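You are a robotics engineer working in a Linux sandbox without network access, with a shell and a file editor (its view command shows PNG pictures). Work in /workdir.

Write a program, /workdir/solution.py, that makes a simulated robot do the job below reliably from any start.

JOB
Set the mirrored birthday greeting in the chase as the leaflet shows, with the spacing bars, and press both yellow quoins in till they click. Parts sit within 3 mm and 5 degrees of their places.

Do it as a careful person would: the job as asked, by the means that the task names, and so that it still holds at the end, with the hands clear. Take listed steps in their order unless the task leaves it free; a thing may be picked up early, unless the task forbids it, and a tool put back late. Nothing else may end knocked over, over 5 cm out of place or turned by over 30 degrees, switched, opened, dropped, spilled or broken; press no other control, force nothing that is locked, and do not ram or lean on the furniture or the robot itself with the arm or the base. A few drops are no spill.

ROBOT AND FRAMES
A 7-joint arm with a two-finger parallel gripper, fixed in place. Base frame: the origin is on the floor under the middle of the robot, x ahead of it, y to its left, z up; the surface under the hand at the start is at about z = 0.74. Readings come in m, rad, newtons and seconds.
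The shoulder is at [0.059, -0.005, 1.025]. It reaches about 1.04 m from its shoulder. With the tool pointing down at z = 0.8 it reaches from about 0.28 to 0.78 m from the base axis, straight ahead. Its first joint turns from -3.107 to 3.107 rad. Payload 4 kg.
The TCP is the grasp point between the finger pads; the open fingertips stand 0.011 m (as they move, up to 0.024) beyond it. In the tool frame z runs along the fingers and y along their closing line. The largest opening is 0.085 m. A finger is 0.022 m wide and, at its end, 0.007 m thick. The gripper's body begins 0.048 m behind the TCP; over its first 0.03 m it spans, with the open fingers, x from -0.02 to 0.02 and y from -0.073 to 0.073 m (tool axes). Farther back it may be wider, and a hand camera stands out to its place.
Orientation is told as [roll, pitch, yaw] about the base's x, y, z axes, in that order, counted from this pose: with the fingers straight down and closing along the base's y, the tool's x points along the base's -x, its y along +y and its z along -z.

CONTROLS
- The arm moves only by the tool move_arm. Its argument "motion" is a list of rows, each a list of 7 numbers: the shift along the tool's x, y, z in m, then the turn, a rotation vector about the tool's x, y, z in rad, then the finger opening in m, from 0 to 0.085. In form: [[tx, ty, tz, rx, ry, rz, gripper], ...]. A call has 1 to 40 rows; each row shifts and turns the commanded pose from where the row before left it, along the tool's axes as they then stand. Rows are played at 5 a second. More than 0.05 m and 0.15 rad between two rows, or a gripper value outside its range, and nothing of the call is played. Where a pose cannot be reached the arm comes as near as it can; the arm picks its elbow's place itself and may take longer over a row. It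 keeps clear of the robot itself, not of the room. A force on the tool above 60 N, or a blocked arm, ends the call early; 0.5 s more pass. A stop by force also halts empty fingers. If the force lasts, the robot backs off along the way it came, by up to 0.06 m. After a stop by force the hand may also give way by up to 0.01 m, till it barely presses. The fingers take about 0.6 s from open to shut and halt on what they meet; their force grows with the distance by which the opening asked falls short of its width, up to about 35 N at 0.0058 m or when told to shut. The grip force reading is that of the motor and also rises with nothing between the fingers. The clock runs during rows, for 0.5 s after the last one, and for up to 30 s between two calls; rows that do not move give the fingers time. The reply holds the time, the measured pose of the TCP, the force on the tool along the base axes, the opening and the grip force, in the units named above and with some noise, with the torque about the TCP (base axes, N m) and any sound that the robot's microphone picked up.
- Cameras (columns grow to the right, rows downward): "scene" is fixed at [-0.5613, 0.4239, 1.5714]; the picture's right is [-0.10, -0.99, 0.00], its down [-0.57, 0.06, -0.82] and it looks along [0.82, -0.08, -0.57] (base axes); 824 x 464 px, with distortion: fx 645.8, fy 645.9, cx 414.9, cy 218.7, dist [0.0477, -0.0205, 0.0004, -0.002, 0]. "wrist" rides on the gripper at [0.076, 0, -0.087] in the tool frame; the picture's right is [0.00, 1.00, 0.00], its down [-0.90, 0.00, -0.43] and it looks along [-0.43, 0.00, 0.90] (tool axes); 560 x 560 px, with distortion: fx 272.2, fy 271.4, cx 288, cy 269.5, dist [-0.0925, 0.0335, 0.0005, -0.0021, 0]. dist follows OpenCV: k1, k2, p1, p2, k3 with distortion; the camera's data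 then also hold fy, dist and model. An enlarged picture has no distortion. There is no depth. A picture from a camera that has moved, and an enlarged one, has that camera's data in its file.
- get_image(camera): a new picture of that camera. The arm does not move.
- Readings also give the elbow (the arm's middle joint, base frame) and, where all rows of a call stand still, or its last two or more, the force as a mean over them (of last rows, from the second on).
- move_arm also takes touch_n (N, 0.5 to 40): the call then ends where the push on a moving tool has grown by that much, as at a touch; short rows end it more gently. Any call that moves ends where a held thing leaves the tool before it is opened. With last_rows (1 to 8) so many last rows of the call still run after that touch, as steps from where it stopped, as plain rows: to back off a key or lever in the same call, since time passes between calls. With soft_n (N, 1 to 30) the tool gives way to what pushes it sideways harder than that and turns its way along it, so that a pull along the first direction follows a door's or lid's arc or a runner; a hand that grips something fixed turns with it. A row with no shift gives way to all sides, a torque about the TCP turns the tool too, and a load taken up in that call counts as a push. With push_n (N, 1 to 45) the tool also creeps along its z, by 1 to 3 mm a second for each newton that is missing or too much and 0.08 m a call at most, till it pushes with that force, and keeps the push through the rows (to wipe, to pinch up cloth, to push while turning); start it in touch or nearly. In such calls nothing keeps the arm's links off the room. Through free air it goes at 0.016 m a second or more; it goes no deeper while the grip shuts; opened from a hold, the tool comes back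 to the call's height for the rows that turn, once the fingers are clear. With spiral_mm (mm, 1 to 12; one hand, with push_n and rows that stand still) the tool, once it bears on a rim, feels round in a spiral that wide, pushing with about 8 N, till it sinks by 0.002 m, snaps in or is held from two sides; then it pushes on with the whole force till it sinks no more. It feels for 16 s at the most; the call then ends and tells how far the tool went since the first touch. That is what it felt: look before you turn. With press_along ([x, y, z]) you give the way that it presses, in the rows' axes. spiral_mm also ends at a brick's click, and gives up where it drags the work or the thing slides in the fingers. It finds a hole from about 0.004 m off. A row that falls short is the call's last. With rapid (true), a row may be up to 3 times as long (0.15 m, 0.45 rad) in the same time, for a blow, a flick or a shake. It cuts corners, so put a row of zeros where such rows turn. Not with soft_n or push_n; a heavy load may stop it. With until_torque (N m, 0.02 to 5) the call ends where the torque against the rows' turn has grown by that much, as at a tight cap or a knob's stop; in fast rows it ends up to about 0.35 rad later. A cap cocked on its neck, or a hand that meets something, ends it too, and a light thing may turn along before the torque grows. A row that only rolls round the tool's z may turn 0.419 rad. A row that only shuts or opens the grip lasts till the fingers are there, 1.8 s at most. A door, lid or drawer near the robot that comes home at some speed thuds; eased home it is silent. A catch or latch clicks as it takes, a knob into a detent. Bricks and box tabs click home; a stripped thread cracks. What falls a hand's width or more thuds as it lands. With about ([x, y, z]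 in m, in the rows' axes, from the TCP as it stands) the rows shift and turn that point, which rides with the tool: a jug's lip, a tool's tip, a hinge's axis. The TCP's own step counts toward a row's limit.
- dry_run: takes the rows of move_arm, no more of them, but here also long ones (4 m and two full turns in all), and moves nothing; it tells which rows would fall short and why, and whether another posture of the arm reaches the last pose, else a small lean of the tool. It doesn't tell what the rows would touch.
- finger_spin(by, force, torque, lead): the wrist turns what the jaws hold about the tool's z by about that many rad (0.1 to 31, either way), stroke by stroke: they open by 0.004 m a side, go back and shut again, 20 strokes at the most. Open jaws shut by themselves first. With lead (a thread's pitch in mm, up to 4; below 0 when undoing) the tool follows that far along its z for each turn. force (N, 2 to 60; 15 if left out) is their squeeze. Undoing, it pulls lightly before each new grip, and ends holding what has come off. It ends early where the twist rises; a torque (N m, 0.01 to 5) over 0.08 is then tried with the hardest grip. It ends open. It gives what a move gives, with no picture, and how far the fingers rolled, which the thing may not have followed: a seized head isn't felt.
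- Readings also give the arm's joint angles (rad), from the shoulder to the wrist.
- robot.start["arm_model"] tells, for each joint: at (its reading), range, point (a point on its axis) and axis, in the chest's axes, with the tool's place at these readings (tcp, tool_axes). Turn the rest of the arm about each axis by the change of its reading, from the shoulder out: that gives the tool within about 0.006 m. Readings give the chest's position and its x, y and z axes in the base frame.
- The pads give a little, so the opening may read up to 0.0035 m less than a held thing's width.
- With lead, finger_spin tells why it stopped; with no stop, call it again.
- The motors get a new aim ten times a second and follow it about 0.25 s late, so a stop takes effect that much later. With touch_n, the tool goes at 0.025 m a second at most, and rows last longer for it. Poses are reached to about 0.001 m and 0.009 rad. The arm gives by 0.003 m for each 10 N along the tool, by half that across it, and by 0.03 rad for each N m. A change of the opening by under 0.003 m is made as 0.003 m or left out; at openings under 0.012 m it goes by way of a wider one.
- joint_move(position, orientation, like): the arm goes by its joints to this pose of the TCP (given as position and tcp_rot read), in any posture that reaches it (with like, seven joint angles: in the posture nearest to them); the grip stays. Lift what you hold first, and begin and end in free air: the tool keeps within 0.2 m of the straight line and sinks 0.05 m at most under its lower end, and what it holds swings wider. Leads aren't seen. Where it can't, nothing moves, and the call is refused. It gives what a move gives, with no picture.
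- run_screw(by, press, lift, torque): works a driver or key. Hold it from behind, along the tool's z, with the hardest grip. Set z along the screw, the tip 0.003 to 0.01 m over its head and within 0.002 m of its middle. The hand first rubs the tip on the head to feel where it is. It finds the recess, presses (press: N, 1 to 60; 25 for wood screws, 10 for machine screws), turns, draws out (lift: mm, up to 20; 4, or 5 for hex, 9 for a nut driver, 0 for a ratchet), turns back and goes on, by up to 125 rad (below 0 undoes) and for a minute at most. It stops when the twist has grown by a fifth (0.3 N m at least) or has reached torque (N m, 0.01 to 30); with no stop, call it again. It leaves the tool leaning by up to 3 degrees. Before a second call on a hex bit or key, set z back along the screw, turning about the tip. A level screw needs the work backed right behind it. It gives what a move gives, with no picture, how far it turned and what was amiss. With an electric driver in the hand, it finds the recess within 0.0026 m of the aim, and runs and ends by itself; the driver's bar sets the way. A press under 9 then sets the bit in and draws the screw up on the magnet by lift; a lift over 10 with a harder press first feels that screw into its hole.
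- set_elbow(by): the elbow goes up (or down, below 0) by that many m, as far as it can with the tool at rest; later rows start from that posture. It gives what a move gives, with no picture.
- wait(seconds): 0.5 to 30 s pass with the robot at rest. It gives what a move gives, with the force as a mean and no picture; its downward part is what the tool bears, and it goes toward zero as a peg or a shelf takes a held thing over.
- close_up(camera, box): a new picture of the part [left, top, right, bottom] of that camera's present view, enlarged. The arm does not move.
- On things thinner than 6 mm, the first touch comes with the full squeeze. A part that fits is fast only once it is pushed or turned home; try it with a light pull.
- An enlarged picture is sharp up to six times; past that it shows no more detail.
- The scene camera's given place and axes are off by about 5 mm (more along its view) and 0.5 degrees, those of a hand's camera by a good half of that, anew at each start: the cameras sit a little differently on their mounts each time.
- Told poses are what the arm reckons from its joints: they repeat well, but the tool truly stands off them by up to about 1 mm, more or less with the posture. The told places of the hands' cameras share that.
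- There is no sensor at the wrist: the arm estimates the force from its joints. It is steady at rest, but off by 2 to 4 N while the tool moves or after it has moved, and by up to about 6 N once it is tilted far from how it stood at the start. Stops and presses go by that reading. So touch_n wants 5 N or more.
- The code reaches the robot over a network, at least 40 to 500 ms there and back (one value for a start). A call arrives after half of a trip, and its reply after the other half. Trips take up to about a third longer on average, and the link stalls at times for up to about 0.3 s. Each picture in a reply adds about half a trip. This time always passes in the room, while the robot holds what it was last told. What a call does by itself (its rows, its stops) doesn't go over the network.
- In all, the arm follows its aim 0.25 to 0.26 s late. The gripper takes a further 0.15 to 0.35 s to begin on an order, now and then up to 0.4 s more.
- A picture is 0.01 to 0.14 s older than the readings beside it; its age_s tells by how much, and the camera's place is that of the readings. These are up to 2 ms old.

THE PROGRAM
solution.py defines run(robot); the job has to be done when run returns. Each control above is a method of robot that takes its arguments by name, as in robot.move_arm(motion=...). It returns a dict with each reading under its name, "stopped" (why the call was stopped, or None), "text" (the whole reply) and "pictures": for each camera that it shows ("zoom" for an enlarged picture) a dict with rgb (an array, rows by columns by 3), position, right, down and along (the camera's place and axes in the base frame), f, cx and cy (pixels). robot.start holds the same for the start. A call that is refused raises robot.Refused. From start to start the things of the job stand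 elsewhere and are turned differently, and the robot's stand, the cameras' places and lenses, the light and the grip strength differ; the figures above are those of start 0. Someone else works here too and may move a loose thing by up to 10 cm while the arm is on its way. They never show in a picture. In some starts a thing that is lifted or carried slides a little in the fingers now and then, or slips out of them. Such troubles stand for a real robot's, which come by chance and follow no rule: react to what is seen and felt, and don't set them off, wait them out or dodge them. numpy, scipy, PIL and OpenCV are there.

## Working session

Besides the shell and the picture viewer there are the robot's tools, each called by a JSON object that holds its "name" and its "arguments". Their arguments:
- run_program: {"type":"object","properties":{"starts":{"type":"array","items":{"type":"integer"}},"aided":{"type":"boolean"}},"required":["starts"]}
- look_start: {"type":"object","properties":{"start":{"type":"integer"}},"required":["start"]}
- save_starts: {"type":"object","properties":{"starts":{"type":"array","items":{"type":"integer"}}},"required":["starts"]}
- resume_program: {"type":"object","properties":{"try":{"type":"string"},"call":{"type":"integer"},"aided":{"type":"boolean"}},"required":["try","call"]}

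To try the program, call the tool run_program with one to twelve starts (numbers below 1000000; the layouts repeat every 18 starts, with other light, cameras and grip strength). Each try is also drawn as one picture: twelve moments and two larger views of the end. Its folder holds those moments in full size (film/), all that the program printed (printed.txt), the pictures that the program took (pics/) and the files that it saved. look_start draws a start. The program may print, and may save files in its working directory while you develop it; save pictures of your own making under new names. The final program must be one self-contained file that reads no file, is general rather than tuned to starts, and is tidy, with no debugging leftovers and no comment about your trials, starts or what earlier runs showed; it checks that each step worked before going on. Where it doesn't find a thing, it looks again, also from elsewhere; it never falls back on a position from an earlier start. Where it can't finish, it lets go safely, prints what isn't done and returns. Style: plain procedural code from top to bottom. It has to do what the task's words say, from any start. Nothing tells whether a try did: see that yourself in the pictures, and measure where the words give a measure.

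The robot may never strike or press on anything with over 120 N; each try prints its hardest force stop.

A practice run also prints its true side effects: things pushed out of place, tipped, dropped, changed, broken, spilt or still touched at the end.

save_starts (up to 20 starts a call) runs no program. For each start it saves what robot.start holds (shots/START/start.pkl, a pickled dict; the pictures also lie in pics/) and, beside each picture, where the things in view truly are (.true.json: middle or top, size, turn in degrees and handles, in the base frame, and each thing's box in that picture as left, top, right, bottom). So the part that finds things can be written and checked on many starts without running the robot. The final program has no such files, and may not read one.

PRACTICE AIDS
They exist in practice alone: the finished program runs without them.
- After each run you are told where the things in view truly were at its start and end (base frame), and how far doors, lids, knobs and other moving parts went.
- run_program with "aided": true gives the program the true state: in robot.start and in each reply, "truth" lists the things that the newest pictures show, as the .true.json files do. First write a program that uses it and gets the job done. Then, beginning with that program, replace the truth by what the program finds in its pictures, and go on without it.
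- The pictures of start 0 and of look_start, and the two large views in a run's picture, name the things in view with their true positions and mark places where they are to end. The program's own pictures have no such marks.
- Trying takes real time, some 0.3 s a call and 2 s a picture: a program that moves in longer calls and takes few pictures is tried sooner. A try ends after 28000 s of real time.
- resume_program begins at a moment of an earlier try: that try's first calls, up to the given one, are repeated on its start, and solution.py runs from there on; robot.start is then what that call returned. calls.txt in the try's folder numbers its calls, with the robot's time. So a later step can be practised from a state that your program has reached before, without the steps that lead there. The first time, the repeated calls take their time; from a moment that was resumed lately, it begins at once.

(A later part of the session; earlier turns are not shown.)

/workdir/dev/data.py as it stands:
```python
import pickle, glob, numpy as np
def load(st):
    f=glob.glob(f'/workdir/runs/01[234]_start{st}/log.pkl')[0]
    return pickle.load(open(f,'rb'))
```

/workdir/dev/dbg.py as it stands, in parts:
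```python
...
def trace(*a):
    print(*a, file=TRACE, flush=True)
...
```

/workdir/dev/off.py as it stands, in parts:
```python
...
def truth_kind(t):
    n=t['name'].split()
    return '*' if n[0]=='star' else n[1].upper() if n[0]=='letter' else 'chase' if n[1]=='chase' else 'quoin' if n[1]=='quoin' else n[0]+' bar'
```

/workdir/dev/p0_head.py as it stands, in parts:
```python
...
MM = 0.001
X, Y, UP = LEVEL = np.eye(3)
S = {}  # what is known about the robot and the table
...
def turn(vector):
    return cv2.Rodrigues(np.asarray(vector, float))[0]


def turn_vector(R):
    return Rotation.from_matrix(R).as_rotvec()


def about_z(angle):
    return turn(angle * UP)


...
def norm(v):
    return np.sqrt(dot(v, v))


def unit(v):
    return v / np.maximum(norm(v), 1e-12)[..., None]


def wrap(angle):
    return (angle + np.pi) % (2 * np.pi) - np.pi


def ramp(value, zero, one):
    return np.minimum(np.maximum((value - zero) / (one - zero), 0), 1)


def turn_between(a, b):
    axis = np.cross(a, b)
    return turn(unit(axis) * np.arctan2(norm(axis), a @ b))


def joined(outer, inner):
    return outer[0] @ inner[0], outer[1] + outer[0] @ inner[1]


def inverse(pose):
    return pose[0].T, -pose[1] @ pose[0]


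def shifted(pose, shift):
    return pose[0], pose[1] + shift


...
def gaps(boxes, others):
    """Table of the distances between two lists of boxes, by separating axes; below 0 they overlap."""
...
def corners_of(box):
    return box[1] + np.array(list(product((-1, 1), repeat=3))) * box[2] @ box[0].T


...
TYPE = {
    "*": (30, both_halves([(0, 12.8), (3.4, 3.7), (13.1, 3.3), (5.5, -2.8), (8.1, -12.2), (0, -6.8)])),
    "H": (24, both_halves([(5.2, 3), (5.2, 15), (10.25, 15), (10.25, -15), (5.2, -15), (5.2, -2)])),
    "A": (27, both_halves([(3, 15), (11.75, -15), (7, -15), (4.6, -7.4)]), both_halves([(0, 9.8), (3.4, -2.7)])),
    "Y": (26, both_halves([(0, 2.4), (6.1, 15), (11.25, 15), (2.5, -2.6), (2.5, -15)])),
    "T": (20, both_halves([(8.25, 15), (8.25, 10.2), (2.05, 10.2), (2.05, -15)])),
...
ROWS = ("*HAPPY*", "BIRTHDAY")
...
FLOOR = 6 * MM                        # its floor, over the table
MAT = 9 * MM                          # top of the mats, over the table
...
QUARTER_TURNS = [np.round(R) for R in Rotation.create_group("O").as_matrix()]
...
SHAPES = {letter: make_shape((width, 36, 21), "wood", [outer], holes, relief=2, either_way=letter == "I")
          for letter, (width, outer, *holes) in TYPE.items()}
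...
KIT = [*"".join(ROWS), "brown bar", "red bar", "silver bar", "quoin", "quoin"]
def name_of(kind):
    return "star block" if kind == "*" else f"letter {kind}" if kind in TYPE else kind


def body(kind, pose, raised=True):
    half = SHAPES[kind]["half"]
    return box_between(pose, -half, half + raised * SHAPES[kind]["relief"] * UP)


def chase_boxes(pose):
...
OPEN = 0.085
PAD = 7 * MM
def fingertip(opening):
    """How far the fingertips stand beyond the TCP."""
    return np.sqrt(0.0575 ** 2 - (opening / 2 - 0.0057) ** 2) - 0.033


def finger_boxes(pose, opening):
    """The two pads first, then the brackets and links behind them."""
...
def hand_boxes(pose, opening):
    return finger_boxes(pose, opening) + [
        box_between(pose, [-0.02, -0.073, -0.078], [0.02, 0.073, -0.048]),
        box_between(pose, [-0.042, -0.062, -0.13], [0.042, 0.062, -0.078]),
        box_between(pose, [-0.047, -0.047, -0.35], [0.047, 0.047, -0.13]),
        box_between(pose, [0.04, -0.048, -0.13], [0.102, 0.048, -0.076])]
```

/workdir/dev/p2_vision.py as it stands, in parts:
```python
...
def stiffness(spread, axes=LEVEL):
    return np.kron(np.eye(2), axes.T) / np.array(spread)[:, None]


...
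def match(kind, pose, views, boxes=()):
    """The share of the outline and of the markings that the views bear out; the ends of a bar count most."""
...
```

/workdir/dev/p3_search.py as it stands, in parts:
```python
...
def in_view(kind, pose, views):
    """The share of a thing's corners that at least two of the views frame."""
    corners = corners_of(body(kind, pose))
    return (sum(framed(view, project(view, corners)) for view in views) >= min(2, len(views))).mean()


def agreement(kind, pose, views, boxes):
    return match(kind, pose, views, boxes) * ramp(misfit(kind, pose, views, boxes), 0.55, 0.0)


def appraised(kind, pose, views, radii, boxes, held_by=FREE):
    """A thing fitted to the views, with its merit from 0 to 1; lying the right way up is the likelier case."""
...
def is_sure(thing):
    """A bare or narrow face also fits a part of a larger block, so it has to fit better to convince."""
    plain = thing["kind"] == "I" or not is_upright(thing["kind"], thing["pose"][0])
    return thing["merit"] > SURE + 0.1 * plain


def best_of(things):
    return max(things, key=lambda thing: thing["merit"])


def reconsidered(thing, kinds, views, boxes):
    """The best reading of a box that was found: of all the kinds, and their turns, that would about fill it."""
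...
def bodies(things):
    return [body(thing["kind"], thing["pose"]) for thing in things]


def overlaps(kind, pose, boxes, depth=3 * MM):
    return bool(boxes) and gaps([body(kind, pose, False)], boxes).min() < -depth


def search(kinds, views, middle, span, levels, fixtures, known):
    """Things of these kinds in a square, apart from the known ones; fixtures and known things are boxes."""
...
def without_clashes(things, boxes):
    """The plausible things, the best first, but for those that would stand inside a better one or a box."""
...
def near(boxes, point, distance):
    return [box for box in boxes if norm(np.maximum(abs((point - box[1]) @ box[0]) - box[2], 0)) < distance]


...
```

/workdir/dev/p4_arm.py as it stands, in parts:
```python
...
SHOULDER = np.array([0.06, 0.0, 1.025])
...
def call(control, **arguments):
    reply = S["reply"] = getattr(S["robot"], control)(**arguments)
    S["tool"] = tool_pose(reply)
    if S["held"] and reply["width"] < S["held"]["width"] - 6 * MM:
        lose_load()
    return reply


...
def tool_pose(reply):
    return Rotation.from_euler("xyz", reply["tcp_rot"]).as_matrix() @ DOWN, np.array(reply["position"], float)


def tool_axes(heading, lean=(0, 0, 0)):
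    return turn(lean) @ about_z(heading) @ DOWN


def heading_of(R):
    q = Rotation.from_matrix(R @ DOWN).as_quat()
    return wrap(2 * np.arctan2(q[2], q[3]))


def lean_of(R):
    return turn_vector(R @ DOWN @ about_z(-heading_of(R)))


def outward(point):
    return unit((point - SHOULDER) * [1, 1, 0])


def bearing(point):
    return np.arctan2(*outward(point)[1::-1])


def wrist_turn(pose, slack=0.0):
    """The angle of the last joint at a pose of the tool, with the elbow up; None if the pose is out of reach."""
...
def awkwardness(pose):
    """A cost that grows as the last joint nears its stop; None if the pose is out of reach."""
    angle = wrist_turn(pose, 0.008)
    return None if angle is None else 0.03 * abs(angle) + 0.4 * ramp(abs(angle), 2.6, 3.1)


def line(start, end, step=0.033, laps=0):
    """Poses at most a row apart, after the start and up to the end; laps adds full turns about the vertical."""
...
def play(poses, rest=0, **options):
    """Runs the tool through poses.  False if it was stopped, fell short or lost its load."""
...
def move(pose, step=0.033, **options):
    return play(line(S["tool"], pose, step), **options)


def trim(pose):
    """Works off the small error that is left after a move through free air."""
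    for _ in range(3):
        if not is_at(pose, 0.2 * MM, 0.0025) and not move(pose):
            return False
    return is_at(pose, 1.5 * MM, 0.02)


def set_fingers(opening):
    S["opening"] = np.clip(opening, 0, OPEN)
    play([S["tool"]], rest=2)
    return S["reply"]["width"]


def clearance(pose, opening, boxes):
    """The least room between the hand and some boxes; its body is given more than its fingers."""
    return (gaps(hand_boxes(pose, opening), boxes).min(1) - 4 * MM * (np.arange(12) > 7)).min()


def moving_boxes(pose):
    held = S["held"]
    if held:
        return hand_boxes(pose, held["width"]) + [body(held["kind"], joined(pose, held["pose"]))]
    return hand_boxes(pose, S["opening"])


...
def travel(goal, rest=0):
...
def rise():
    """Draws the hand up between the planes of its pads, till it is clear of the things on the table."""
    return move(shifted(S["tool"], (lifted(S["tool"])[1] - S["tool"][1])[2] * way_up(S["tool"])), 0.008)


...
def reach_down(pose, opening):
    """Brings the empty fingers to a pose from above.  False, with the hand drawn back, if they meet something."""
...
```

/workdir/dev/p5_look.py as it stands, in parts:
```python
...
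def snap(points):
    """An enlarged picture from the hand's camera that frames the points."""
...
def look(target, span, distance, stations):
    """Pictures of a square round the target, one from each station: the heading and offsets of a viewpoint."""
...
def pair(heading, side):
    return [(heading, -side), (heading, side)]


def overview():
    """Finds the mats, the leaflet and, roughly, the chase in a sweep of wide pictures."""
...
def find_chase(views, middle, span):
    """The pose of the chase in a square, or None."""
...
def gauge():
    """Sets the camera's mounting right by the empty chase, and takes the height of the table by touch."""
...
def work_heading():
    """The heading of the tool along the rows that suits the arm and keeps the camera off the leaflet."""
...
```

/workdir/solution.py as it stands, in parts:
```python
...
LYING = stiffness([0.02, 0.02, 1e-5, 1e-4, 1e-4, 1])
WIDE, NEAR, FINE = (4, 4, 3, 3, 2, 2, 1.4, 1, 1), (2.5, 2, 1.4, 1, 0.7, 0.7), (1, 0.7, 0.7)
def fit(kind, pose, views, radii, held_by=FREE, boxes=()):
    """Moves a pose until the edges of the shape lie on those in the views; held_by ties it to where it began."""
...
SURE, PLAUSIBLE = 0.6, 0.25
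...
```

```bash
cd /workdir/dev && cat > p6_things.py <<'EOF'


# ---------------------------------------------------------------- keeping track of the parts

def fixtures():
    return chase_boxes(S["chase"]) + S["mats"]


def obstacles(point, distance, apart=None):
    """The table and the boxes of all else near a point, apart from one thing."""
    table = LEVEL, (S["table"] - 0.1) * UP, np.array([2, 2, 0.1])
    others = bodies(thing for thing in S["things"] if thing is not apart)
    return [table] + near(fixtures() + S["tall"] + others, point, distance)


def in_chase(pose):
    return joined(inverse(S["chase"]), pose)


def is_over_chase(point):
    return all(abs((point - S["chase"][1]) @ S["chase"][0])[:2] < SHAPES["chase"]["half"][:2])


def follow_chase(pose):
    """Takes a new pose of the chase; what lies in it goes along."""
    change = joined(pose, inverse(S["chase"]))
    for thing in S["things"]:
        if is_over_chase(thing["pose"][1]):
            thing["pose"] = joined(change, thing["pose"])
    S["chase"] = pose


def laid_flat(kind, pose, level):
    R, centre = pose
    upward = np.argmax(abs(R[2]))
    return (turn_between(R[:, upward] * np.sign(R[2, upward]), UP) @ R,
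            centre * [1, 1, 0] + (level + SHAPES[kind]["half"][upward]) * UP)


def refitted(thing, views):
    """A thing as new views show it.  In the chase it most likely lies flat on the floor."""
    kind, pose = thing["kind"], thing["pose"]
    boxes = fixtures() + bodies(other for other in S["things"] if other is not thing)
    free = appraised(kind, pose, views, WIDE, boxes)
    if is_over_chase(pose[1]):
        flat = best_of(appraised(kind, laid_flat(kind, start, S["table"] + FLOOR), views, NEAR, boxes, LYING)
                       for start in (pose, free["pose"]))
        if flat["merit"] > max(free["merit"] - 0.08, 0.4):
            return dict(flat, merit=flat["merit"] + 0.2)
    return reconsidered(free, KIT, views, boxes) if free["merit"] > 0.1 else free


def revise(views, middle, span):
    """Brings the list of things up to date with some views of a square."""
    kept, again = [], []
    for thing in S["things"]:
        centre = thing["pose"][1]
        seen = (len(views) > 1 and in_view(thing["kind"], thing["pose"], views) > 0.7
                and abs(centre - middle)[:2].max() < span / 2 and is_over_chase(centre) <= is_over_chase(middle))
        (again if seen else kept).append(refitted(thing, views) if seen else thing)
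    if len(views) > 1:
        known = kept + list(filter(is_sure, again))
        kinds = [kind for kind in KIT if "bar" not in kind
                 or not any(thing["kind"] == kind and thing["merit"] > 0.4 for thing in known)]
        levels = [FLOOR, FLOOR + 0.023] if is_over_chase(middle) else [0, MAT]
        again += search(kinds, views, middle, span, S["table"] + np.array(levels), fixtures(), bodies(known))
    S["things"] = kept + without_clashes(again, fixtures() + S["tall"] + bodies(kept))


def scan(middle, span):
    base = bearing(middle)
    stations = pair(base - np.pi / 2, 0.3) * (span > 0.4) + pair(base + np.pi, 0.3)[::-1]
    revise(look(middle, span, 0.9 * span, stations), middle, span)


def examine(lead):
    """Looks closely at where a thing should be, from more sides while its face is in doubt.  Gives what lies there."""
    (R, centre), shape = lead["pose"], SHAPES[lead["kind"]]
    along = R[:, int(lead["kind"] in ("red bar", "quoin"))]
    heading = bearing(centre) + np.pi + wrap(2 * (np.arctan2(along[1], along[0]) - bearing(centre))) / 2
    span, views = 0.1 + 2 * shape["half"].max(), []
    for stations in (pair(heading, 0.42), pair(heading + np.pi / 2, 0.7), pair(heading, 0.8)):
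        views += look(centre, span, 0.1 + 0.62 * span, stations)
        revise(views, centre, span)
        there = [thing for thing in S["things"]
                 if SHAPES[thing["kind"]]["colour"] == shape["colour"] and norm(thing["pose"][1] - centre) < span / 5]
        if not there:
            scan(centre, span + 0.2)
            return None
        thing = min(there, key=lambda thing: norm(thing["pose"][1] - centre))
        facing = [unit(view["pose"][1] - centre) @ thing["pose"][0][:, 2] for view in views]
        if len(views) > 1 and is_sure(thing) and (max(facing) > 0.45 or "bar" in thing["kind"]):
            return thing
    return thing if len(views) > 1 and thing["merit"] > 0.35 else None


def search_areas():
    """Squares that cover the table round the mats and the chase: wide ones first, then closer ones."""
    middles, close = [mat[1] for mat in S["mats"]] + [S["chase"][1]], []
    for shift in sorted(product((-0.18, 0, 0.18), (-0.18, 0, 0.18), [0]), key=lambda shift: norm(np.array(shift))):
        close += [middle + shift for middle in middles if not near(S["tall"], middle + shift, MM)
                  and all(norm(middle + shift - other) > 0.12 for other in close)]
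    return [(middle, 0.56) for middle in middles[:-1]] + [(middle, 0.3) for middle in close]


def find(kind):
    """A part of this kind that isn't set yet, just seen from close by; None if it is nowhere to be found."""
    examined = []
    for area in [None] + search_areas():
        if area:
            scan(*area)
        for _ in KIT:
            leads = [thing for thing in loose_things() if all(norm(thing["pose"][1] - point) > 8 * MM for point in examined)
                     and (thing["kind"] == kind or thing["kind"] in TYPE and kind in TYPE and thing["merit"] < 0.68)]
            if not leads:
                break
            lead = max(leads, key=lambda thing: thing["merit"] * (1 if thing["kind"] == kind else -1))
            examined.append(lead["pose"][1])
            thing = examine(lead)
            if thing and thing["kind"] == kind:
                return thing
    return None


def inspect_chase():
    """Measures the chase and what lies in it.  False if the chase isn't to be found."""
    for _ in range(3):
        middle, boxes = S["chase"][1], bodies(S["things"])
        views = look(middle, 0.27, 0.25, pair(work_heading(), 0.3))
        pose = fit("chase", S["chase"], views, WIDE, LYING, boxes)
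        if len(views) > 1 and match("chase", pose, views, boxes) > 0.45:
            follow_chase(pose)
            revise(views, pose[1], 0.27)
            return True
        follow_chase(find_chase(look(middle, 0.5, 0.45, pair(bearing(middle) + np.pi, 0.3)), middle, 0.5) or S["chase"])
    return False
EOF
cat > p7_grip.py <<'EOF'


# ---------------------------------------------------------------- taking a part and laying it aside

def either_way(*values):
    return [0] + [sign * value for value in values for sign in (1, -1)]


def turns_left(kind, R):
    """How many quarter turns a part is from lying the right way up."""
    return round(1 - max(R[2] @ twin[:, 2] for twin in SHAPES[kind]["same"]))


def grips(kind, pose):
    """Ways to hold a part, the most natural first: a cost, the pose of the tool, and the load that it then has."""
    half, upward, found = SHAPES[kind]["half"], np.argmax(abs(pose[0][2])), []
    top = np.sign(pose[0][2, upward]) * LEVEL[upward]
    for across, sign, pitch in product(range(3), (1, -1), either_way(0.26, 0.52, 0.79, 1.05)):
        if across == upward or half[across] > 0.03:
            continue
        along, width, y = 3 - upward - across, 2 * half[across], sign * LEVEL[across]
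        z = turn(pitch * y) @ -top
        axes = np.c_[np.cross(y, z), y, z]
        for offset, depth in product(either_way(0.004, 0.02, 0.036), (0.01, 0.008, 0.0065, 0.005)):
            tip = (half[upward] - depth) * top + offset * LEVEL[along]
            grip = axes, tip - fingertip(width) * z
            held = {"kind": kind, "pose": inverse(grip), "width": width}
            end_in_view = -0.002 < held["pose"][1][0] + half[along] - 0.02 < 0.085 or "bar" not in kind
            cost = 0.5 * abs(pitch) + 0.3 * abs(offset) / half[along] + 40 * (0.01 - depth) + 0.6 * (not end_in_view)
            found += [(cost + 2 * abs(roll), grip, tip, roll * LEVEL[along], held)
                      for roll in either_way(0.2, 0.4) if abs(offset) < half[along] - 3 * MM]
    for cost, grip, tip, roll, held in sorted(found, key=lambda option: option[0]):
        yield cost, joined(pose, joined((turn(roll), tip - turn(roll) @ tip), grip)), held


def best_grip(thing, use):
    """The pose, opening and load of the best grip on a thing for which use(load) has a plan; None if there is none."""
    boxes, own = obstacles(thing["pose"][1], 0.25, thing), [body(thing["kind"], thing["pose"])]
    least, best = np.inf, None
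    for cost, pose, held in grips(thing["kind"], thing["pose"]):
        if cost > least:
            break
        strain = awkwardness(pose)
        if strain is None or wrist_turn(shifted(pose, 0.05 * UP), 3 * MM) is None:
            continue
        shut = clearance(pose, held["width"], boxes)
        if shut < MM:
            continue
        room, opening = max((min(shut, clearance(pose, held["width"] + spare, boxes + own)) + spare / 100,
                             held["width"] + spare) for spare in (0.018, 0.012, 0.006))
        cost += strain + 0.5 * ramp(room, 5 * MM, MM) + 0.3 * sum(
            norm(pose[1] - p) < 8 * MM and norm(turn_vector(R.T @ pose[0])) < 0.1 for R, p in S["missed"])
        plan = room > MM and cost < least and use(held)
        if plan and cost + plan[0] < least:
            least, best = cost + plan[0], (pose, opening, held)
    return best


def pick(thing, pose, opening, held):
    """Takes a thing and lifts it.  False, with the hand empty, if it wasn't there as expected."""
    if reach_down(pose, opening):
        if -4.5 * MM < set_fingers(0) - held["width"] < 2 * MM:
            S["things"] = [other for other in S["things"] if other is not thing]
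            S["held"] = held
            rise()
            return bool(S["held"])
        set_fingers(opening)
        rise()
    print(f"The grip on the {name_of(held['kind'])} missed.")
    S["missed"].append(pose)
    return False


def check_load():
    """Measures how the load sits in the fingers.  Gives the picture of that, or None if it isn't clear."""
    held, tool = S["held"], S["tool"]
    kind, pose = held["kind"], joined(tool, held["pose"])
    view = snap(corners_of((*pose, SHAPES[kind]["half"] + 0.025)))
    boxes = near(fixtures() + bodies(S["things"]), pose[1], 0.12)
    held_by = stiffness([0.01, 0.001, 0.003, 0.005, 0.15, 0.02], tool[0])
    tip, fits = fingertip(held["width"]) * UP, []
    for pitch, shift in product(either_way(0.07, 0.2, 0.4), either_way(0.006, 0.012)):
        slid = joined((turn(pitch * Y), tip - turn(pitch * Y) @ tip + shift * X), held["pose"])
        fitted = fit(kind, joined(tool, slid), [view], WIDE if fits else WIDE[4:], held_by, boxes)
        fits.append((agreement(kind, fitted, [view], boxes), fitted))
        if fits[-1][0] > 0.7 and "bar" not in kind:
            break
    merit, pose = max(fits, key=lambda option: option[0])
    if merit < 0.3:
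        return None
    held["pose"] = joined(inverse(tool), pose)
    return view


def free_spots(but):
    """Points on the mats with their costs, the freest and handiest first."""
    others, spots = bodies(S["things"]) + S["tall"], []
    for (R, centre, half), x, y in product(S["mats"], *[np.linspace(-1, 1, 7)] * 2):
        point = centre + R @ ((half - [0.03, 0.03, 0]) * [x, y, 1])
        crowding = sum(0.15 * len(near(others, point, distance)) for distance in (0.03, 0.05, 0.08))
        if all(norm(point - other) > 0.04 for other in but):
            spots.append((crowding + 2 * abs(norm((point - SHOULDER)[:2]) - 0.56) + 0.5 * norm(point - S["tool"][1]), point))
    return sorted(spots, key=lambda spot: spot[0])


def rest_for(held, turns, spots):
    """A cost, a pose of the tool and a spot for laying a load down that many quarter turns from the right way up."""
    kind, grip = held["kind"], inverse(held["pose"])
    table = [(LEVEL, -0.1 * UP, np.array([1, 1, 0.1]))]
    for R in (turn_between(up, UP) if up[2] >= 0 else turn(np.pi * X) for up in (*LEVEL, *-LEVEL)):
        height = abs(R[2]) @ SHAPES[kind]["half"]
        lying = R, height * UP
        if (turns_left(kind, R) != turns or height > 0.02 or (R @ grip[0])[2, 2] > -0.4
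                or clearance(joined(lying, grip), held["width"] + 0.008, table) < MM):
            continue
        for cost, spot in spots[:25]:
            boxes = obstacles(spot, 0.25)[1:]
            parts = [joined((about_z(step * np.pi / 6), spot), lying) for step in range(12)]
            strains = [(awkwardness(joined(part, grip)), step) for step, part in enumerate(parts)]
            for strain, step in sorted(option for option in strains if option[0] is not None):
                pose, raised = joined(parts[step], grip), shifted(parts[step], 0.006 * UP)
                if (wrist_turn(shifted(pose, 0.05 * UP), 5 * MM) is not None and not overlaps(kind, raised, boxes, -5 * MM)
                        and clearance(pose, held["width"] + 0.012, boxes) > MM):
                    return 0.3 * (cost - spots[0][0]) + strain, pose, spot
    return None


def let_go(drop=0.0):
    held, S["held"] = S["held"], None
    pose = shifted(joined(S["tool"], held["pose"]), -drop * UP)
    boxes = obstacles(pose[1], 0.15)
    spares = [spare for spare in (0.012, 0.007) if clearance(S["tool"], held["width"] + spare, boxes) > 0.5 * MM]
    set_fingers(held["width"] + max(spares, default=0.003))
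    S["things"].append({"kind": held["kind"], "pose": pose, "merit": SURE})
    rise()


def lay_aside():
    """Lays the load on a free spot of a mat, as nearly the right way up as the grip allows."""
    blocked = []
    while S["held"]:
        check_load()
        spots = free_spots(blocked)
        plan = next(filter(None, (rest_for(S["held"], turns, spots) for turns in range(3))), None)
        if plan and len(blocked) < 4:
            blocked.append(plan[2])
            if not travel(shifted(plan[1], 0.03 * UP)):
                continue
            move(shifted(plan[1], -3 * MM * UP), 2 * MM, touch_n=6)
            if S["tool"][1][2] > plan[1][1][2] + 5 * MM:
                rise()
                continue
        else:
            move(shifted(S["tool"], (S["table"] - min(map(bottom, moving_boxes(S["tool"])))) * UP), 2 * MM, touch_n=6)
        if S["held"]:
            let_go()


def take(thing, use):
    """Picks a thing up for a use, or else so that it can be laid down better.  None if no grip is free."""
    turns, spots = turns_left(thing["kind"], thing["pose"][0]), free_spots([])
    uses = [use] * bool(use and not turns) + [
        lambda held, left=left: rest_for(held, left, spots) for left in range(max(turns - 1, 0), turns + 1)]
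    grip = next(filter(None, (best_grip(thing, use) for use in uses)), None)
    return grip and pick(thing, *grip)
EOF
cat > p8_set.py <<'EOF'


# ---------------------------------------------------------------- setting the forme

# Where a part is lowered into the chase, from its place, to leave room for the fingers; and the step by which
# that spot is varied when the part doesn't go in.  In mm.
ENTRY = {"brown bar": ((-5, -13), (-1, -1)), "red bar": ((0, -17), (-0.6, 0)), "silver bar": ((0, -9.5), (0.8, 0)),
         "quoin": ((0, 0), (0, -0.4)), **dict.fromkeys(TYPE, ((-7, -12), (-1.5, -1)))}
OVERSHOOT = 0.8 * MM  # a push goes on this far past the place, to close all gaps


def forme():
    """The parts in the leaflet's order: the middle of each in the chase, and the axes along which it is pushed there."""
    slots = []

    def add(kinds, right, top, axes):
        for kind in kinds:
            half = SHAPES[kind]["half"]
            place = np.array([right * MM, top * MM, FLOOR - SHAPES["chase"]["half"][2]]) + half * [-1, -1, 1]
            slots.append({"kind": kind, "place": place, "axes": axes, "play": 0.6 * MM, "pushes": 0, "steps": 0})
            right -= 2 * half[0] / MM

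    add(ROWS[0], 98.5, 57.6, (1, 0))
    add(["brown bar"], 98.5, 21.6, (1, 0))
    add(ROWS[1], 98.5, 9.6, (1, 0))
    add(["red bar"], -81.6, 57.6, (1,))
    add(["silver bar"], 97.5, -26.4, (1,))
    add(["quoin"], 70, -41.1, ())
    add(["quoin"], -22, -41.1, ())
    return slots


def offsets(thing, slot):
    """How far the corners of a thing are from those of a place, in the axes of the chase."""
    (R, centre), shape = in_chase(thing["pose"]), SHAPES[slot["kind"]]
    twins = shape["same"] + [about_z(np.pi)] * (slot["kind"] == "H")
    R = max((R @ twin for twin in twins), key=np.trace)
    return corners_of((R, centre, shape["half"])) - corners_of((LEVEL, slot["place"], shape["half"]))


def holders():
    """For each place, the part that lies flat at it or at its entry; None where there is none."""
    found = []
    for slot in S["slots"]:
        options = [(abs(off).max(), index) for index, thing in enumerate(S["things"])
                   if thing["kind"] == slot["kind"] and not any(thing is other for other in found)
                   for off in [offsets(thing, slot)]
                   if (off > [-0.016, -0.026, -0.003]).all() and (off < [0.008, 0.004, 0.003]).all()
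                   and np.ptp(off, axis=0).max() < 0.012]
        found.append(S["things"][min(options)[1]] if options else None)
    return found


def loose_things():
    placed = holders()
    return [thing for thing in S["things"] if not any(thing is other for other in placed)]


def entry_for(slot, held, attempt=0):
    """A cost, the lowest pose of the tool at the entry to a place, and the height that is left; None if it can't be."""
    entry, step = np.array(ENTRY[slot["kind"]]) * MM
    middle = slot["place"] + [*(entry + attempt * step), 0]
    boxes, options = obstacles(joined(S["chase"], (LEVEL, middle))[1], 0.2), []
    for twin in SHAPES[slot["kind"]]["same"]:
        lowest = joined(S["chase"], joined((twin, middle), inverse(held["pose"])))
        strain = awkwardness(lowest) if lowest[0][2, 2] < -0.8 else None
        for drop in np.arange(0.5, 9.1, 0.5) * MM if strain is not None else ():
            pose = shifted(lowest, drop * UP)
            if min(clearance(pose, held["width"] + spare, boxes) for spare in (0, 3 * MM)) > 0.6 * MM:
                options.append((strain + 50 * drop, pose, drop))
                break
    return min(options, key=lambda option: option[0], default=None)


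def enter(slot):
    """Lowers the load into the chase at the entry to its place and lets go.  False if it doesn't go in."""
    held, wall_top = S["held"], S["table"] + 0.02
    for attempt in either_way(1, 2):
        plan = entry_for(slot, held, attempt)
        view = plan and travel(shifted(plan[1], (0.027 - plan[2]) * UP), rest=1) and check_load()
        if not view:
            return False
        boxes = bodies(S["things"]) + moving_boxes(S["tool"])[-1:]
        chase = fit("chase", S["chase"], [view], NEAR, stiffness([MM, MM, 1e-5, 1e-4, 1e-4, 0.003]), boxes)
        if match("chase", chase, [view], boxes) < 0.25:
            return False
        follow_chase(chase)
        plan = entry_for(slot, held, attempt)
        if not plan or not trim(shifted(plan[1], (0.027 - plan[2]) * UP)):
            return False
        move(plan[1], 2 * MM, touch_n=6)
        if S["held"] and "bar" in held["kind"]:
            check_load()
        if not S["held"]:
            return False
        underside = np.sort(corners_of(body(held["kind"], joined(S["tool"], held["pose"]), False))[:, 2])[:4]
        if underside.max() < wall_top - 2.5 * MM:
            let_go(underside.mean() - S["table"] - FLOOR)
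            return True
        print(f"The {name_of(held['kind'])} caught on its way in.")
        if not rise():
            return False
    return False


def push_for(thing, slot, axis):
    """The opening, and the first and last pose, of fingers that push a part to its place along an axis of the chase."""
    half, centre = SHAPES[slot["kind"]]["half"], in_chase(thing["pose"])[1]
    way, length = S["chase"][0][:, axis], slot["place"][axis] - centre[axis]
    rear = thing["pose"][1] * [1, 1, 0] - half[axis] * way + (S["table"] + FLOOR) * UP
    boxes, own = obstacles(rear, 0.2, thing), [body(thing["kind"], thing["pose"])]
    heading, options = work_heading(), []
    for spin, opening, height, gap in product((0, 0.5, -0.5, 1), (0, 0.03), (4, 7, 10, 15), (4, 2.5, 1.5, 1, 0.6)):
        R = tool_axes(heading + spin * np.pi)
        ahead = 0.011 if abs(R[:, 0] @ way) > 0.7 else opening / 2 + PAD
        touching = R, rear - ahead * way + (height * MM + fingertip(opening)) * UP
        first, strain = shifted(touching, -gap * MM * way), awkwardness(touching)
        if strain is None or height * MM > 2 * half[2] - 3 * MM or (opening and ahead == 0.011):
            continue
        to_part = gaps(hand_boxes(first, opening), own)[:, 0]
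        room = min(to_part.min(), clearance(first, opening, boxes) + (0.02 if height == 15 else 0) * 0)
        passing = clearance(shifted(touching, max(length - 1.5 * MM, 0) * way), opening, boxes)
        if room > 0.4 * MM and passing > 0.4 * MM and np.argmin(to_part) < 2:
            cost = strain + 0.2 * abs(spin) + 3 * opening + 0.012 * height + 0.5 * ramp(room, 2.2 * MM, 0.4 * MM)
            options.append((cost, opening, first, shifted(touching, (max(length, 0) + OVERSHOOT) * way)))
    return min(options, key=lambda option: option[0])[1:] if options else None


def push_home(thing, slot):
    """Pushes a part against its neighbours, along each axis in which it falls short of its place."""
    for axis in slot["axes"]:
        plan = offsets(thing, slot)[:, axis].min() < -slot["play"] and push_for(thing, slot, axis)
        if plan and reach_down(plan[1], plan[0]):
            last, way = plan[2], S["chase"][0][:, axis]
            play(line(S["tool"], last, 2 * MM) + [last, last, shifted(last, -1.5 * MM * way)])
            rise()
            R, centre = in_chase(thing["pose"])
            centre[axis] = slot["place"][axis]
            thing["pose"] = joined(S["chase"], (max(QUARTER_TURNS, key=lambda Q: np.trace(Q.T @ R)), centre))
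    slot["pushes"] += 1
    slot["play"] = min(0.3 * MM + 0.4 * MM * slot["pushes"], 2 * MM)


def press(thing):
    """Presses on a quoin, harder and harder, till it clicks."""
    top, clicks = thing["pose"][1] + SHAPES["quoin"]["half"][2] * UP, S["clicks"]
    if reach_down((tool_axes(work_heading()), top + (fingertip(0) + 1.5 * MM) * UP), 0):
        for force in (15, 30, 45):
            if S["clicks"] == clicks:
                call("move_arm", motion=[[0.0] * 7] * 10, push_n=force)
        rise()


def is_home(thing, slot):
    return bool(thing) and all(offsets(thing, slot)[:, axis].min() >= -slot["play"] for axis in slot["axes"])


def unfinished():
    """The places that are not done, each with the part that lies at it."""
    quoins = S["slots"][-2:]
    return [(slot, thing) for slot, thing in zip(S["slots"], holders())
            if not is_home(thing, slot) or any(slot is quoin for quoin in quoins[S["clicks"]:])]


def work_on(slot, thing):
    """Does the next thing that a place needs.  False if there is no way to go on."""
    if thing and slot["kind"] == "quoin":
        press(thing)
        return True
    if thing:
        push_home(thing, slot)
        return True
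    strays = [other for other in loose_things() if is_over_chase(other["pose"][1])]
    thing = examine(strays[0]) if strays else find(slot["kind"])
    if not thing or not any(thing is other for other in loose_things()):
        return bool(strays or thing)
    wanted = thing["kind"] == slot["kind"]
    taken = take(thing, wanted and (lambda held: entry_for(slot, held)))
    if taken and wanted and enter(slot):
        slot.update(play=0.6 * MM, pushes=0)
    lay_aside()
    return taken is not None
EOF
cat > p9_run.py <<'EOF'


# ---------------------------------------------------------------- the job

def get_ready():
    """Brings the elbow up, and finds the chase, the mats, the leaflet and the parts."""
    first = SHOULDER + 0.42 * about_z(-1.0)[:, 0] + 0.1 * UP
    try:
        call("joint_move", position=first.tolist(), orientation=[0.0, 0.0, np.pi - 1.0], like=[-1.0, 0.2, 0, 1.5, 0, 1.4, 0])
    except S["robot"].Refused:
        print("The arm keeps the posture that it has.")
    for span in (0.55, 0.8, 1.1):
        S["mount"] = LEVEL, np.zeros(3)
        views = overview()
        S["chase"] = views and find_chase(views, np.mean([mat[1] for mat in S["mats"]], axis=0), span)
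        if S["chase"] and gauge():
            for mat in S["mats"]:
                scan(mat[1], 0.56)
            return True
    return False


def next_step():
    """Works on the first place that isn't done, and looks at the outcome.  False when it is over."""
    left = unfinished()
    if not left:
        return False
    slot, thing = left[0]
    for earlier in S["slots"]:
        if earlier is slot:
            break
        earlier["play"] = 2 * MM
    slot["steps"] += 1
    return slot["steps"] <= 14 and work_on(slot, thing) and inspect_chase()


def run(robot):
    S.update(robot=robot, reply=robot.start, tool=tool_pose(robot.start), lens=robot.start["pictures"]["wrist"],
             opening=OPEN, held=None, table=0.74, tall=[], things=[], slots=forme(), missed=[], clicks=0)
    if not get_ready():
        print("Not done: the chase and the mats were not found, so nothing is set.")
        return
    while next_step():
        pass
    rise()
    left = ", ".join(name_of(slot["kind"]) for slot, _ in unfinished())
    print(f"Not done: {left}." if left else "The forme is set and both quoins have clicked.")
EOF
python3 - <<'EOF'
s=open('/workdir/dev/p4_arm.py').read()
s=s.replace('''    S["tool"] = tool_pose(reply)
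''','''    S["tool"] = tool_pose(reply)
    S["clicks"] += "snap" in str(reply.get("heard"))
''',1)
open('/workdir/dev/p4_arm.py','w').write(s)
s=open('/workdir/dev/p8_set.py').read()
s=s.replace(" + (0.02 if height == 15 else 0) * 0)",")")
open('/workdir/dev/p8_set.py','w').write(s)
EOF
cat > t11.py <<'EOF'
# offline planning test
exec(open('/workdir/dev/off.py').read())
def desc(g):
    pose,opening,held=g; l=lean_of(pose[0]); grip=inverse(held['pose']); tip=grip[1]+grip[0][:,2]*fingertip(held['width'])
    return f"lean{np.degrees(norm(l)):.0f} w{held['width']*1e3:.0f}+{(opening-held['width'])*1e3:.0f} tip{np.round(tip*1e3).astype(int)}"
for st in map(int,sys.argv[1:]):
    D=pickle.load(open(f'old/things{st}.pkl','rb')); S.update(D); S.update(table=.74,slots=forme(),missed=[],clicks=0,held=None,opening=OPEN,tool=(tool_axes(0),S['chase'][1]+.1*UP))
    S['chase']=(S['chase'][0],S['chase'][1]*[1,1,0]+.75*UP)
    _,T=load(st)[0][2:4]
    for t in S['things']:   # trust truth for upright ones
        for u in T[1:]:
            if norm(t['pose'][1]-u['centre'])<.008 and u['tilt']<2 and truth_kind(u) in TYPE:
                t['kind']=truth_kind(u); t['pose']=(about_z(np.radians(u['yaw'])),np.array(u['centre'])-.001*UP)
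    out=[]; t0=time.time()
    for slot in S['slots']:
        k=slot['kind']; c=[t for t in loose_things() if t['kind']==k]
        if c:
            t=best_of(c); t1=time.time(); turns=turns_left(k,t['pose'][0]); spots=free_spots([])
            g=not turns and best_grip(t,lambda h: entry_for(slot,h))
            if g:
                e=entry_for(slot,g[2])
                if k not in TYPE or norm(lean_of(g[0][0]))>.5 or g[1]-g[2]['width']<.01: out.append(f"{k[:3]}:{desc(g)} drop{e[2]*1e3:.1f}")
            else:
                for left in range(max(turns-1,0),turns+1):
                    g=best_grip(t,lambda h: rest_for(h,left,spots))
                    if g: break
                out.append(f"{k[:3]}:STAGE {turns}>{left} {desc(g) if g else 'NONE'} r{norm((t['pose'][1]-SHOULDER)[:2]):.2f}")
            if time.time()-t1>2: out.append('%s %.0fs'%(k,time.time()-t1))
            S['things']=[x for x in S['things'] if x is not t]
        new=dict(kind=k,merit=.9,pose=joined(S['chase'],(LEVEL,slot['place']+[*np.array(ENTRY[k][0])*MM,0]))); S['things'].append(new)
        for axis in slot['axes']:
            p=push_for(new,slot,axis)
            if not p or st==18: out.append(f"push {k}{axis} "+(f"o{p[0]} {(in_chase(p[1])[1]-(fingertip(p[0])-.004)*UP)*1e3} h{np.degrees(heading_of(in_chase(p[1])[0])):.0f}" if p else 'NONE'))
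            R,c=in_chase(new['pose']); c[axis]=slot['place'][axis]; new['pose']=joined(S['chase'],(R,c))
    print(st,'%.0fs'%(time.time()-t0),' | '.join(out),flush=True)
EOF
python3 t11.py 18 19 20
```

```text
18 17s push *1 o0 [76.5  0.1 15. ] h-0 | push *0 o0 [46.5 39.6 15. ] h-0 | push H1 o0 [49.5  0.1 15. ] h-0 | push H0 o0 [22.5 39.6 15. ] h-0 | push A1 o0 [24.   0.1 15. ] h-0 | push A0 o0 [-4.5 39.6 15. ] h-0 | push P1 o0 [ 0.   0.1 15. ] h-0 | push P0 o0 [-25.5  39.6  15. ] h-0 | push P1 o0 [-21.   -1.4  15. ] h-0 | push P0 o0 [-46.5  39.6  15. ] h-0 | push Y1 o0 [-44.5  -1.4  15. ] h-0 | push Y0 o0 [-72.5  39.6  15. ] h-0 | push *1 o0 [-72.5  -1.4  15. ] h-0 | push *0 o0 [-100.    39.6   15. ] h-0 | bro:lean15 w12+18 tip[0 0 2] drop6.0 | push brown bar1 o0 [  4.  -14.4   7. ] h-0 | push brown bar0 NONE | push B1 o0 [ 80.5 -47.9  15. ] h-0 | push B0 o0 [54.5 -8.4 15. ] h-0 | I:STAGE 1>1 lean0 w21+12 tip[2 0 0] r0.44 | push I1 o0 [ 63.5 -47.9  15. ] h-0 | push I0 o0 [42.5 -8.4 15. ] h-0 | push R1 o0 [ 46.  -47.9  15. ] h-0 | push R0 o0 [19.5 -8.4 15. ] h-0 | push T1 o0 [ 24.5 -47.9  15. ] h-0 | push T0 o0 [-0.5 -8.4 15. ] h-0 | push H1 o0 [  2.5 -47.9  15. ] h-0 | push H0 o0 [-24.5  -8.4  15. ] h-0 | push D1 o0 [-22.  -47.9  15. ] h-0 | push D0 o0 [-49.5  -8.4  15. ] h-0 | push A1 o0 [-48.  -47.9  15. ] h-0 | push A0 o0 [-76.5  -8.4  15. ] h-0 | push Y1 o0 [-74.5 -47.9  15. ] h-0 | push Y0 o0 [-100.    -8.4   15. ] h-0 | red:STAGE 0>0 lean8 w16+18 tip[0 0 1] r0.63 | red bar 8s | push red bar1 NONE | sil:lean1 w14+18 tip[20  0  2] drop6.0 | push silver bar1 NONE | quo:STAGE 2>2 lean3 w48+18 tip[0 0 2] r0.69 | quo:STAGE 2>2 lean1 w48+18 tip[0 0 2] r0.63
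19 15s bro:lean3 w12+18 tip[0 0 2] drop3.0 | push brown bar0 NONE | red:STAGE 0>0 lean2 w16+18 tip[ 0  0 -1] r0.55 | red bar 7s | push red bar1 NONE | push silver bar1 NONE | quo:STAGE 2>1 lean40 w48+18 tip[ 0 -4 -3] r0.59 | quo:lean1 w16+18 tip[0 0 3] drop3.0
20 11s Y:STAGE 2>1 lean25 w26+18 tip[0 0 0] r0.77 | *:lean0 w36+6 tip[0 0 6] drop0.5 | bro:lean7 w12+18 tip[0 0 2] drop3.0 | push brown bar0 NONE | R:STAGE 1>1 lean15 w36+18 tip[-1  0  0] r0.74 | red:STAGE 0>0 lean2 w16+12 tip[ 0 36 -1] r0.66 | red bar 2s | push red bar1 NONE | sil:lean2 w14+18 tip[0 0 2] drop6.0 | push silver bar1 NONE | quo:STAGE 2>1 lean35 w48+18 tip[ 0 -4 -1] r0.65 | quo:STAGE 2>1 lean21 w48+18 tip[ 0 -4 -2] r0.44
```

```bash
cd /workdir/dev && python3 - <<'EOF'
s=open('p8_set.py').read()
old=s[s.index('def push_for('):s.index('def push_home(')]
new='''def push_for(thing, slot, axis):
    """The opening, and the first and last pose, of fingers that push a part to its place along an axis of the chase."""
    half, axes = SHAPES[slot["kind"]]["half"], S["chase"][0].T
    way, length = axes[axis], max(slot["place"][axis] - in_chase(thing["pose"])[1][axis], 0)
    rear = thing["pose"][1] * [1, 1, 0] - half[axis] * way + (S["table"] + FLOOR) * UP
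    boxes, own = obstacles(rear, 0.2, thing), [body(thing["kind"], thing["pose"])]
    heading, least, best = work_heading(), np.inf, None
    ways = product((0, 0.5, -0.5, 1), (0, 0.03), (0.004, 0.007, 0.0105, 0.015), either_way(0.004, 0.007))
    for cost, spin, opening, height, side in sorted(
            (0.2 * abs(spin) + 3 * opening + 12 * height + 25 * abs(side), spin, opening, height, side)
            for spin, opening, height, side in ways):
        R = tool_axes(heading + spin * np.pi)
        edge_on = abs(R[:, 0] @ way) > 0.7
        ahead = 0.011 if edge_on else opening / 2 + PAD
        touching = R, rear - ahead * way + side * axes[1 - axis] + (height + fingertip(opening)) * UP
        strain = awkwardness(touching)
        if (cost > least or strain is None or height > 2 * half[2] - 3 * MM or opening and edge_on
                or clearance(touching, opening, own) < -1.5 * MM
                or clearance(shifted(touching, (length - 1.5 * MM) * way), opening, boxes) < 0.4 * MM):
            continue
        for gap in np.array([0.6, 1, 1.5, 2.5, 4]) * MM:
            first = shifted(touching, -gap * way)
            room = min(clearance(first, opening, boxes), gaps(finger_boxes(first, opening)[:2], own).min())
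            total = cost + strain + 0.5 * ramp(room, 2.2 * MM, 0.4 * MM)
            if room > 0.4 * MM and total < least:
                least, best = total, (opening, first, shifted(touching, (length + OVERSHOOT) * way))
    return best


'''
s=s.replace(old,new)
open('p8_set.py','w').write(s)
s=open('p7_grip.py').read()
s=s.replace("either_way(0.004, 0.02, 0.036)","either_way(0.004, 0.02, 0.038)")
s=s.replace("+ 0.6 * (not end_in_view)","+ 0.6 * (not end_in_view)\n            cost += 0.3 * (width > 0.04)")
open('p7_grip.py','w').write(s)
s=open('p6_things.py').read()
s=s.replace('''R[:, int(lead["kind"] in ("red bar", "quoin"))]''','''R[:, int(lead["kind"] == "red bar")]''')
open('p6_things.py','w').write(s)
EOF
sed -i "s/or st==18:/or st==18 and k in ('I','Y','brown bar','red bar'):/" t11.py
python3 t11.py 18 19 20 21 22 23 24 25 26 > /tmp/a.txt & python3 t11.py 27 28 29 30 31 32 33 34 35 > /tmp/b.txt; wait; cat /tmp/a.txt /tmp/b.txt | sed 's/ | push silver bar1 NONE//'
```

```text
18 11s push Y1 o0 [-44.5   0.1  10.5] h-0 | push Y0 o0 [-71.   39.6   4. ] h-0 | bro:lean15 w12+18 tip[0 0 2] drop6.0 | push brown bar1 o0 [  4.  -12.9   4. ] h-0 | push brown bar0 o0.03 [-110.     8.6    7. ] h90 | I:STAGE 1>1 lean0 w21+12 tip[2 0 0] r0.44 | push I1 o0 [ 63.5 -47.9  10.5] h-0 | push I0 o0 [44.  -8.4  4. ] h-0 | push Y1 o0 [-74.5 -47.9  10.5] h-0 | push Y0 o0 [-100.    -8.4   15. ] h-0 | red:lean8 w16+18 tip[ 0 38  2] drop6.0 | red bar 3s | push red bar1 NONE | sil:lean1 w14+18 tip[20  0  2] drop6.0 | quo:STAGE 2>2 lean3 w16+18 tip[0 0 2] r0.69 | quo:STAGE 2>2 lean1 w16+18 tip[0 0 2] r0.63
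19 10s bro:lean3 w12+18 tip[0 0 2] drop3.0 | red:lean2 w16+18 tip[ 0 38  2] drop6.0 | red bar 3s | push red bar1 NONE | quo:STAGE 2>1 lean40 w48+18 tip[ 0 -4 -3] r0.59 | quo:lean1 w16+18 tip[0 0 3] drop3.0
20 8s Y:STAGE 2>1 lean25 w26+18 tip[0 0 0] r0.77 | *:lean0 w36+6 tip[0 0 6] drop0.5 | bro:lean7 w12+18 tip[0 0 2] drop3.0 | R:STAGE 1>1 lean15 w36+18 tip[-1  0  0] r0.74 | red:lean2 w16+12 tip[ 0 38  2] drop6.0 | push red bar1 NONE | sil:lean2 w14+18 tip[0 0 2] drop6.0 | quo:STAGE 2>1 lean35 w48+18 tip[ 0 -4 -1] r0.65 | quo:STAGE 2>1 lean21 w48+18 tip[ 0 -4 -2] r0.44
21 10s bro:lean0 w12+18 tip[0 0 2] drop3.0 | red:lean1 w16+18 tip[ 0 38  2] drop6.0 | red bar 3s | push red bar1 NONE | sil:lean3 w14+18 tip[0 0 2] drop6.0 | quo:lean1 w16+18 tip[0 0 3] drop3.0 | quo:STAGE 2>1 lean30 w48+18 tip[ 0  4 -2] r0.39
22 9s bro:STAGE 0>0 NONE r0.85 | Y:STAGE 2>1 lean19 w26+18 tip[0 0 0] r0.67 | red:lean0 w16+18 tip[ 0 38  2] drop6.0 | red bar 3s | push red bar1 NONE | sil:lean15 w14+18 tip[0 0 2] drop8.5 | quo:STAGE 1>0 lean26 w48+18 tip[ 0 -2  4] r0.69 | quo:STAGE 2>1 lean27 w48+18 tip[ 0  4 -1] r0.55
23 7s *:STAGE 2>1 lean10 w36+18 tip[ 0  0 -1] r0.57 | bro:lean17 w12+18 tip[38  0  2] drop3.0 | B:STAGE 2>1 lean16 w36+18 tip[0 0 0] r0.77 | red:lean2 w16+12 tip[ 0 38  2] drop6.0 | push red bar1 NONE | sil:lean15 w14+18 tip[0 0 2] drop8.5 | quo:STAGE 1>1 lean6 w17+18 tip[ 0 -2  0] r0.71 | quo:STAGE 2>1 lean25 w48+18 tip[ 0 -4 -1] r0.64
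24 7s bro:lean1 w12+18 tip[0 0 2] drop3.0 | red:STAGE 1>1 lean2 w14+18 tip[2 0 0] r0.53 | push red bar1 NONE | sil:lean0 w14+18 tip[0 0 2] drop6.0 | quo:STAGE 2>1 lean29 w48+18 tip[ 0  4 -1] r0.59 | quo:STAGE 2>1 lean31 w48+18 tip[ 0  4 -1] r0.45
25 9s bro:lean1 w12+18 tip[0 0 2] drop3.0 | B:STAGE 1>1 lean2 w36+18 tip[1 0 0] r0.64 | red:STAGE 1>1 lean1 w14+12 tip[2 0 0] r0.49 | push red bar1 NONE | sil:lean1 w14+18 tip[0 0 2] drop6.0 | quo:STAGE 2>1 lean29 w48+18 tip[ 0 -4 -3] r0.54 | quo:lean0 w16+18 tip[0 0 3] drop3.0
26 11s *:STAGE 2>1 lean10 w30+18 tip[ 0  0 -1] r0.38 | bro:lean1 w12+18 tip[0 0 2] drop3.0 | red:lean2 w16+18 tip[ 0 38  2] drop6.0 | red bar 5s | push red bar1 NONE | sil:lean2 w14+18 tip[0 0 2] drop6.0 | quo:STAGE 2>1 lean39 w48+18 tip[ 0 -4 -3] r0.62 | quo:STAGE 2>1 lean21 w48+18 tip[ 0 -4 -2] r0.50
27 9s bro:lean11 w12+18 tip[0 0 2] drop6.0 | T:STAGE 1>0 lean37 w36+12 tip[-5  0  0] r0.37 | red:lean9 w16+18 tip[ 0 38  2] drop6.0 | push red bar1 NONE | sil:lean2 w14+12 tip[0 0 2] drop6.0 | quo:STAGE 2>1 lean38 w48+18 tip[ 0  4 -3] r0.65 | quo:STAGE 2>1 lean19 w48+18 tip[0 4 2] r0.57
28 9s *:STAGE 2>1 lean5 w36+18 tip[ 0  0 -1] r0.48 | bro:lean5 w12+18 tip[0 0 2] drop3.0 | T:STAGE 1>0 lean29 w36+18 tip[0 0 0] r0.57 | D:STAGE 1>0 lean31 w36+18 tip[-2  0  0] r0.36 | red:STAGE 1>1 lean4 w14+18 tip[2 0 0] r0.48 | push red bar1 NONE | sil:lean5 w14+18 tip[0 0 2] drop6.0 | quo:STAGE 1>0 lean24 w48+18 tip[0 0 4] r0.55 | quo:STAGE 2>1 lean23 w48+18 tip[ 0 -4 -2] r0.40
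29 8s H:STAGE 1>1 lean2 w36+12 tip[-2  0  0] r0.70 | *:lean30 w36+18 tip[0 0 1] drop1.0 | bro:lean15 w12+18 tip[0 0 2] drop6.0 | red:lean2 w16+18 tip[ 0 38  2] drop6.0 | red bar 3s | push red bar1 NONE | sil:STAGE 0>0 NONE r0.85 | quo:STAGE 1>0 lean26 w48+18 tip[0 3 4] r0.66 | quo:STAGE 2>1 lean29 w48+18 tip[ 0 -4 -2] r0.67
30 10s bro:lean2 w12+18 tip[0 0 2] drop3.0 | red:lean2 w16+18 tip[ 0 38  2] drop6.0 | red bar 4s | push red bar1 NONE | sil:lean2 w14+18 tip[0 0 2] drop6.0 | quo:STAGE 2>1 lean31 w48+18 tip[ 0 -4 -2] r0.68 | quo:STAGE 2>1 lean29 w48+18 tip[ 0  4 -3] r0.58
31 11s bro:lean11 w12+18 tip[0 0 2] drop6.0 | red:lean2 w16+18 tip[ 0 38  2] drop6.0 | red bar 4s | push red bar1 NONE | sil:lean2 w14+18 tip[0 0 2] drop6.0 | quo:STAGE 2>1 lean32 w48+18 tip[ 0 -4 -3] r0.63 | quo:STAGE 2>1 lean32 w48+12 tip[ 0  4 -2] r0.44
32 15s bro:lean2 w12+18 tip[0 0 2] drop3.0 | I:lean0 w36+6 tip[0 0 3] drop0.5 | red:lean2 w16+18 tip[ 0 38  2] drop6.0 | red bar 5s | push red bar1 NONE | sil:lean2 w14+18 tip[0 0 2] drop6.0 | quo:STAGE 2>1 lean33 w48+18 tip[ 0 -4 -3] r0.61 | quo:STAGE 2>1 lean26 w48+18 tip[ 0  4 -2] r0.56
33 8s bro:lean1 w12+18 tip[0 0 2] drop3.0 | red:STAGE 1>1 lean1 w14+18 tip[0 0 0] r0.42 | push red bar1 NONE | sil:lean2 w14+18 tip[0 0 2] drop6.0 | quo:STAGE 2>1 lean32 w48+18 tip[ 0  4 -2] r0.47 | quo:STAGE 2>1 lean31 w48+18 tip[ 0  4 -2] r0.40
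34 11s H:STAGE 1>1 lean1 w36+18 tip[-2  0  0] r0.66 | bro:lean1 w12+18 tip[0 0 2] drop3.0 | D:STAGE 1>0 lean37 w36+18 tip[-8  0  0] r0.41 | red:lean1 w16+18 tip[ 0 38  2] drop6.0 | red bar 3s | push red bar1 NONE | sil:lean0 w14+18 tip[0 0 2] drop6.0 | quo:STAGE 2>1 lean32 w48+18 tip[ 0 -4 -1] r0.70 | quo:STAGE 2>1 lean29 w48+18 tip[ 0 -4 -2] r0.58
35 9s P:STAGE 1>1 lean1 w36+18 tip[-3  0  0] r0.71 | P:STAGE 1>1 lean1 w36+18 tip[-1  0  0] r0.70 | bro:lean19 w12+12 tip[0 0 2] drop6.0 | D:STAGE 2>1 lean20 w25+18 tip[ 0  0 -1] r0.42 | A:STAGE 2>1 lean29 w27+18 tip[0 0 0] r0.67 | red:lean3 w16+12 tip[ 0 38  2] drop6.0 | push red bar1 NONE | sil:lean1 w14+18 tip[0 0 2] drop6.0 | quo:STAGE 2>1 lean31 w48+18 tip[ 0 -4 -1] r0.69 | quo:STAGE 2>1 lean31 w48+18 tip[ 0 -4 -3] r0.65
```

```bash
cd /workdir/dev && cat > t12.py <<'EOF'
exec(open('/workdir/dev/off.py').read())
for st in range(18,36):
    D=pickle.load(open(f'old/things{st}.pkl','rb')); out=[]
    for t in D['things']:
        R,c=t['pose']; h=SHAPES[t['kind']]['half']; r=norm((c-SHOULDER)[:2])
        if r>.73:
            a=R[:,np.argmax(h)]; out.append(f"{t['kind'][:3]} r{r:.3f} ang{np.degrees(np.arccos(abs(a@outward(c)))):.0f} z{(c[2]-.74)*1e3:.0f}")
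    print(st,out)
EOF
python3 t12.py; python3 -c "
import cv2
im=cv2.imread('/workdir/v/l0.png'); a=im[960:1440,480:960]
b=cv2.imread('/workdir/v/l1.png')[960:1440,1440:1920]
import numpy as np
cv2.imwrite('/workdir/v/a.png',np.hstack([a,b]))"
```

```text
18 ['bro r0.765 ang56 z16', 'D r0.766 ang39 z20', '* r0.780 ang65 z9']
19 []
20 ['R r0.740 ang76 z13', 'Y r0.773 ang49 z17']
21 []
22 ['sil r0.750 ang53 z16', 'bro r0.853 ang63 z7']
23 ['sil r0.736 ang61 z15', 'red r0.734 ang61 z17', 'bro r0.802 ang85 z13', 'B r0.775 ang83 z15']
24 []
25 []
26 []
27 ['bro r0.741 ang14 z13']
28 []
29 ['sil r0.853 ang63 z7', 'bro r0.764 ang55 z16', '* r0.736 ang15 z21', 'B r0.734 ang44 z11']
30 []
31 ['bro r0.752 ang17 z13', 'Y r0.735 ang76 z22']
32 ['P r0.733 ang36 z20']
33 []
34 []
35 ['bro r0.818 ang49 z7']
```

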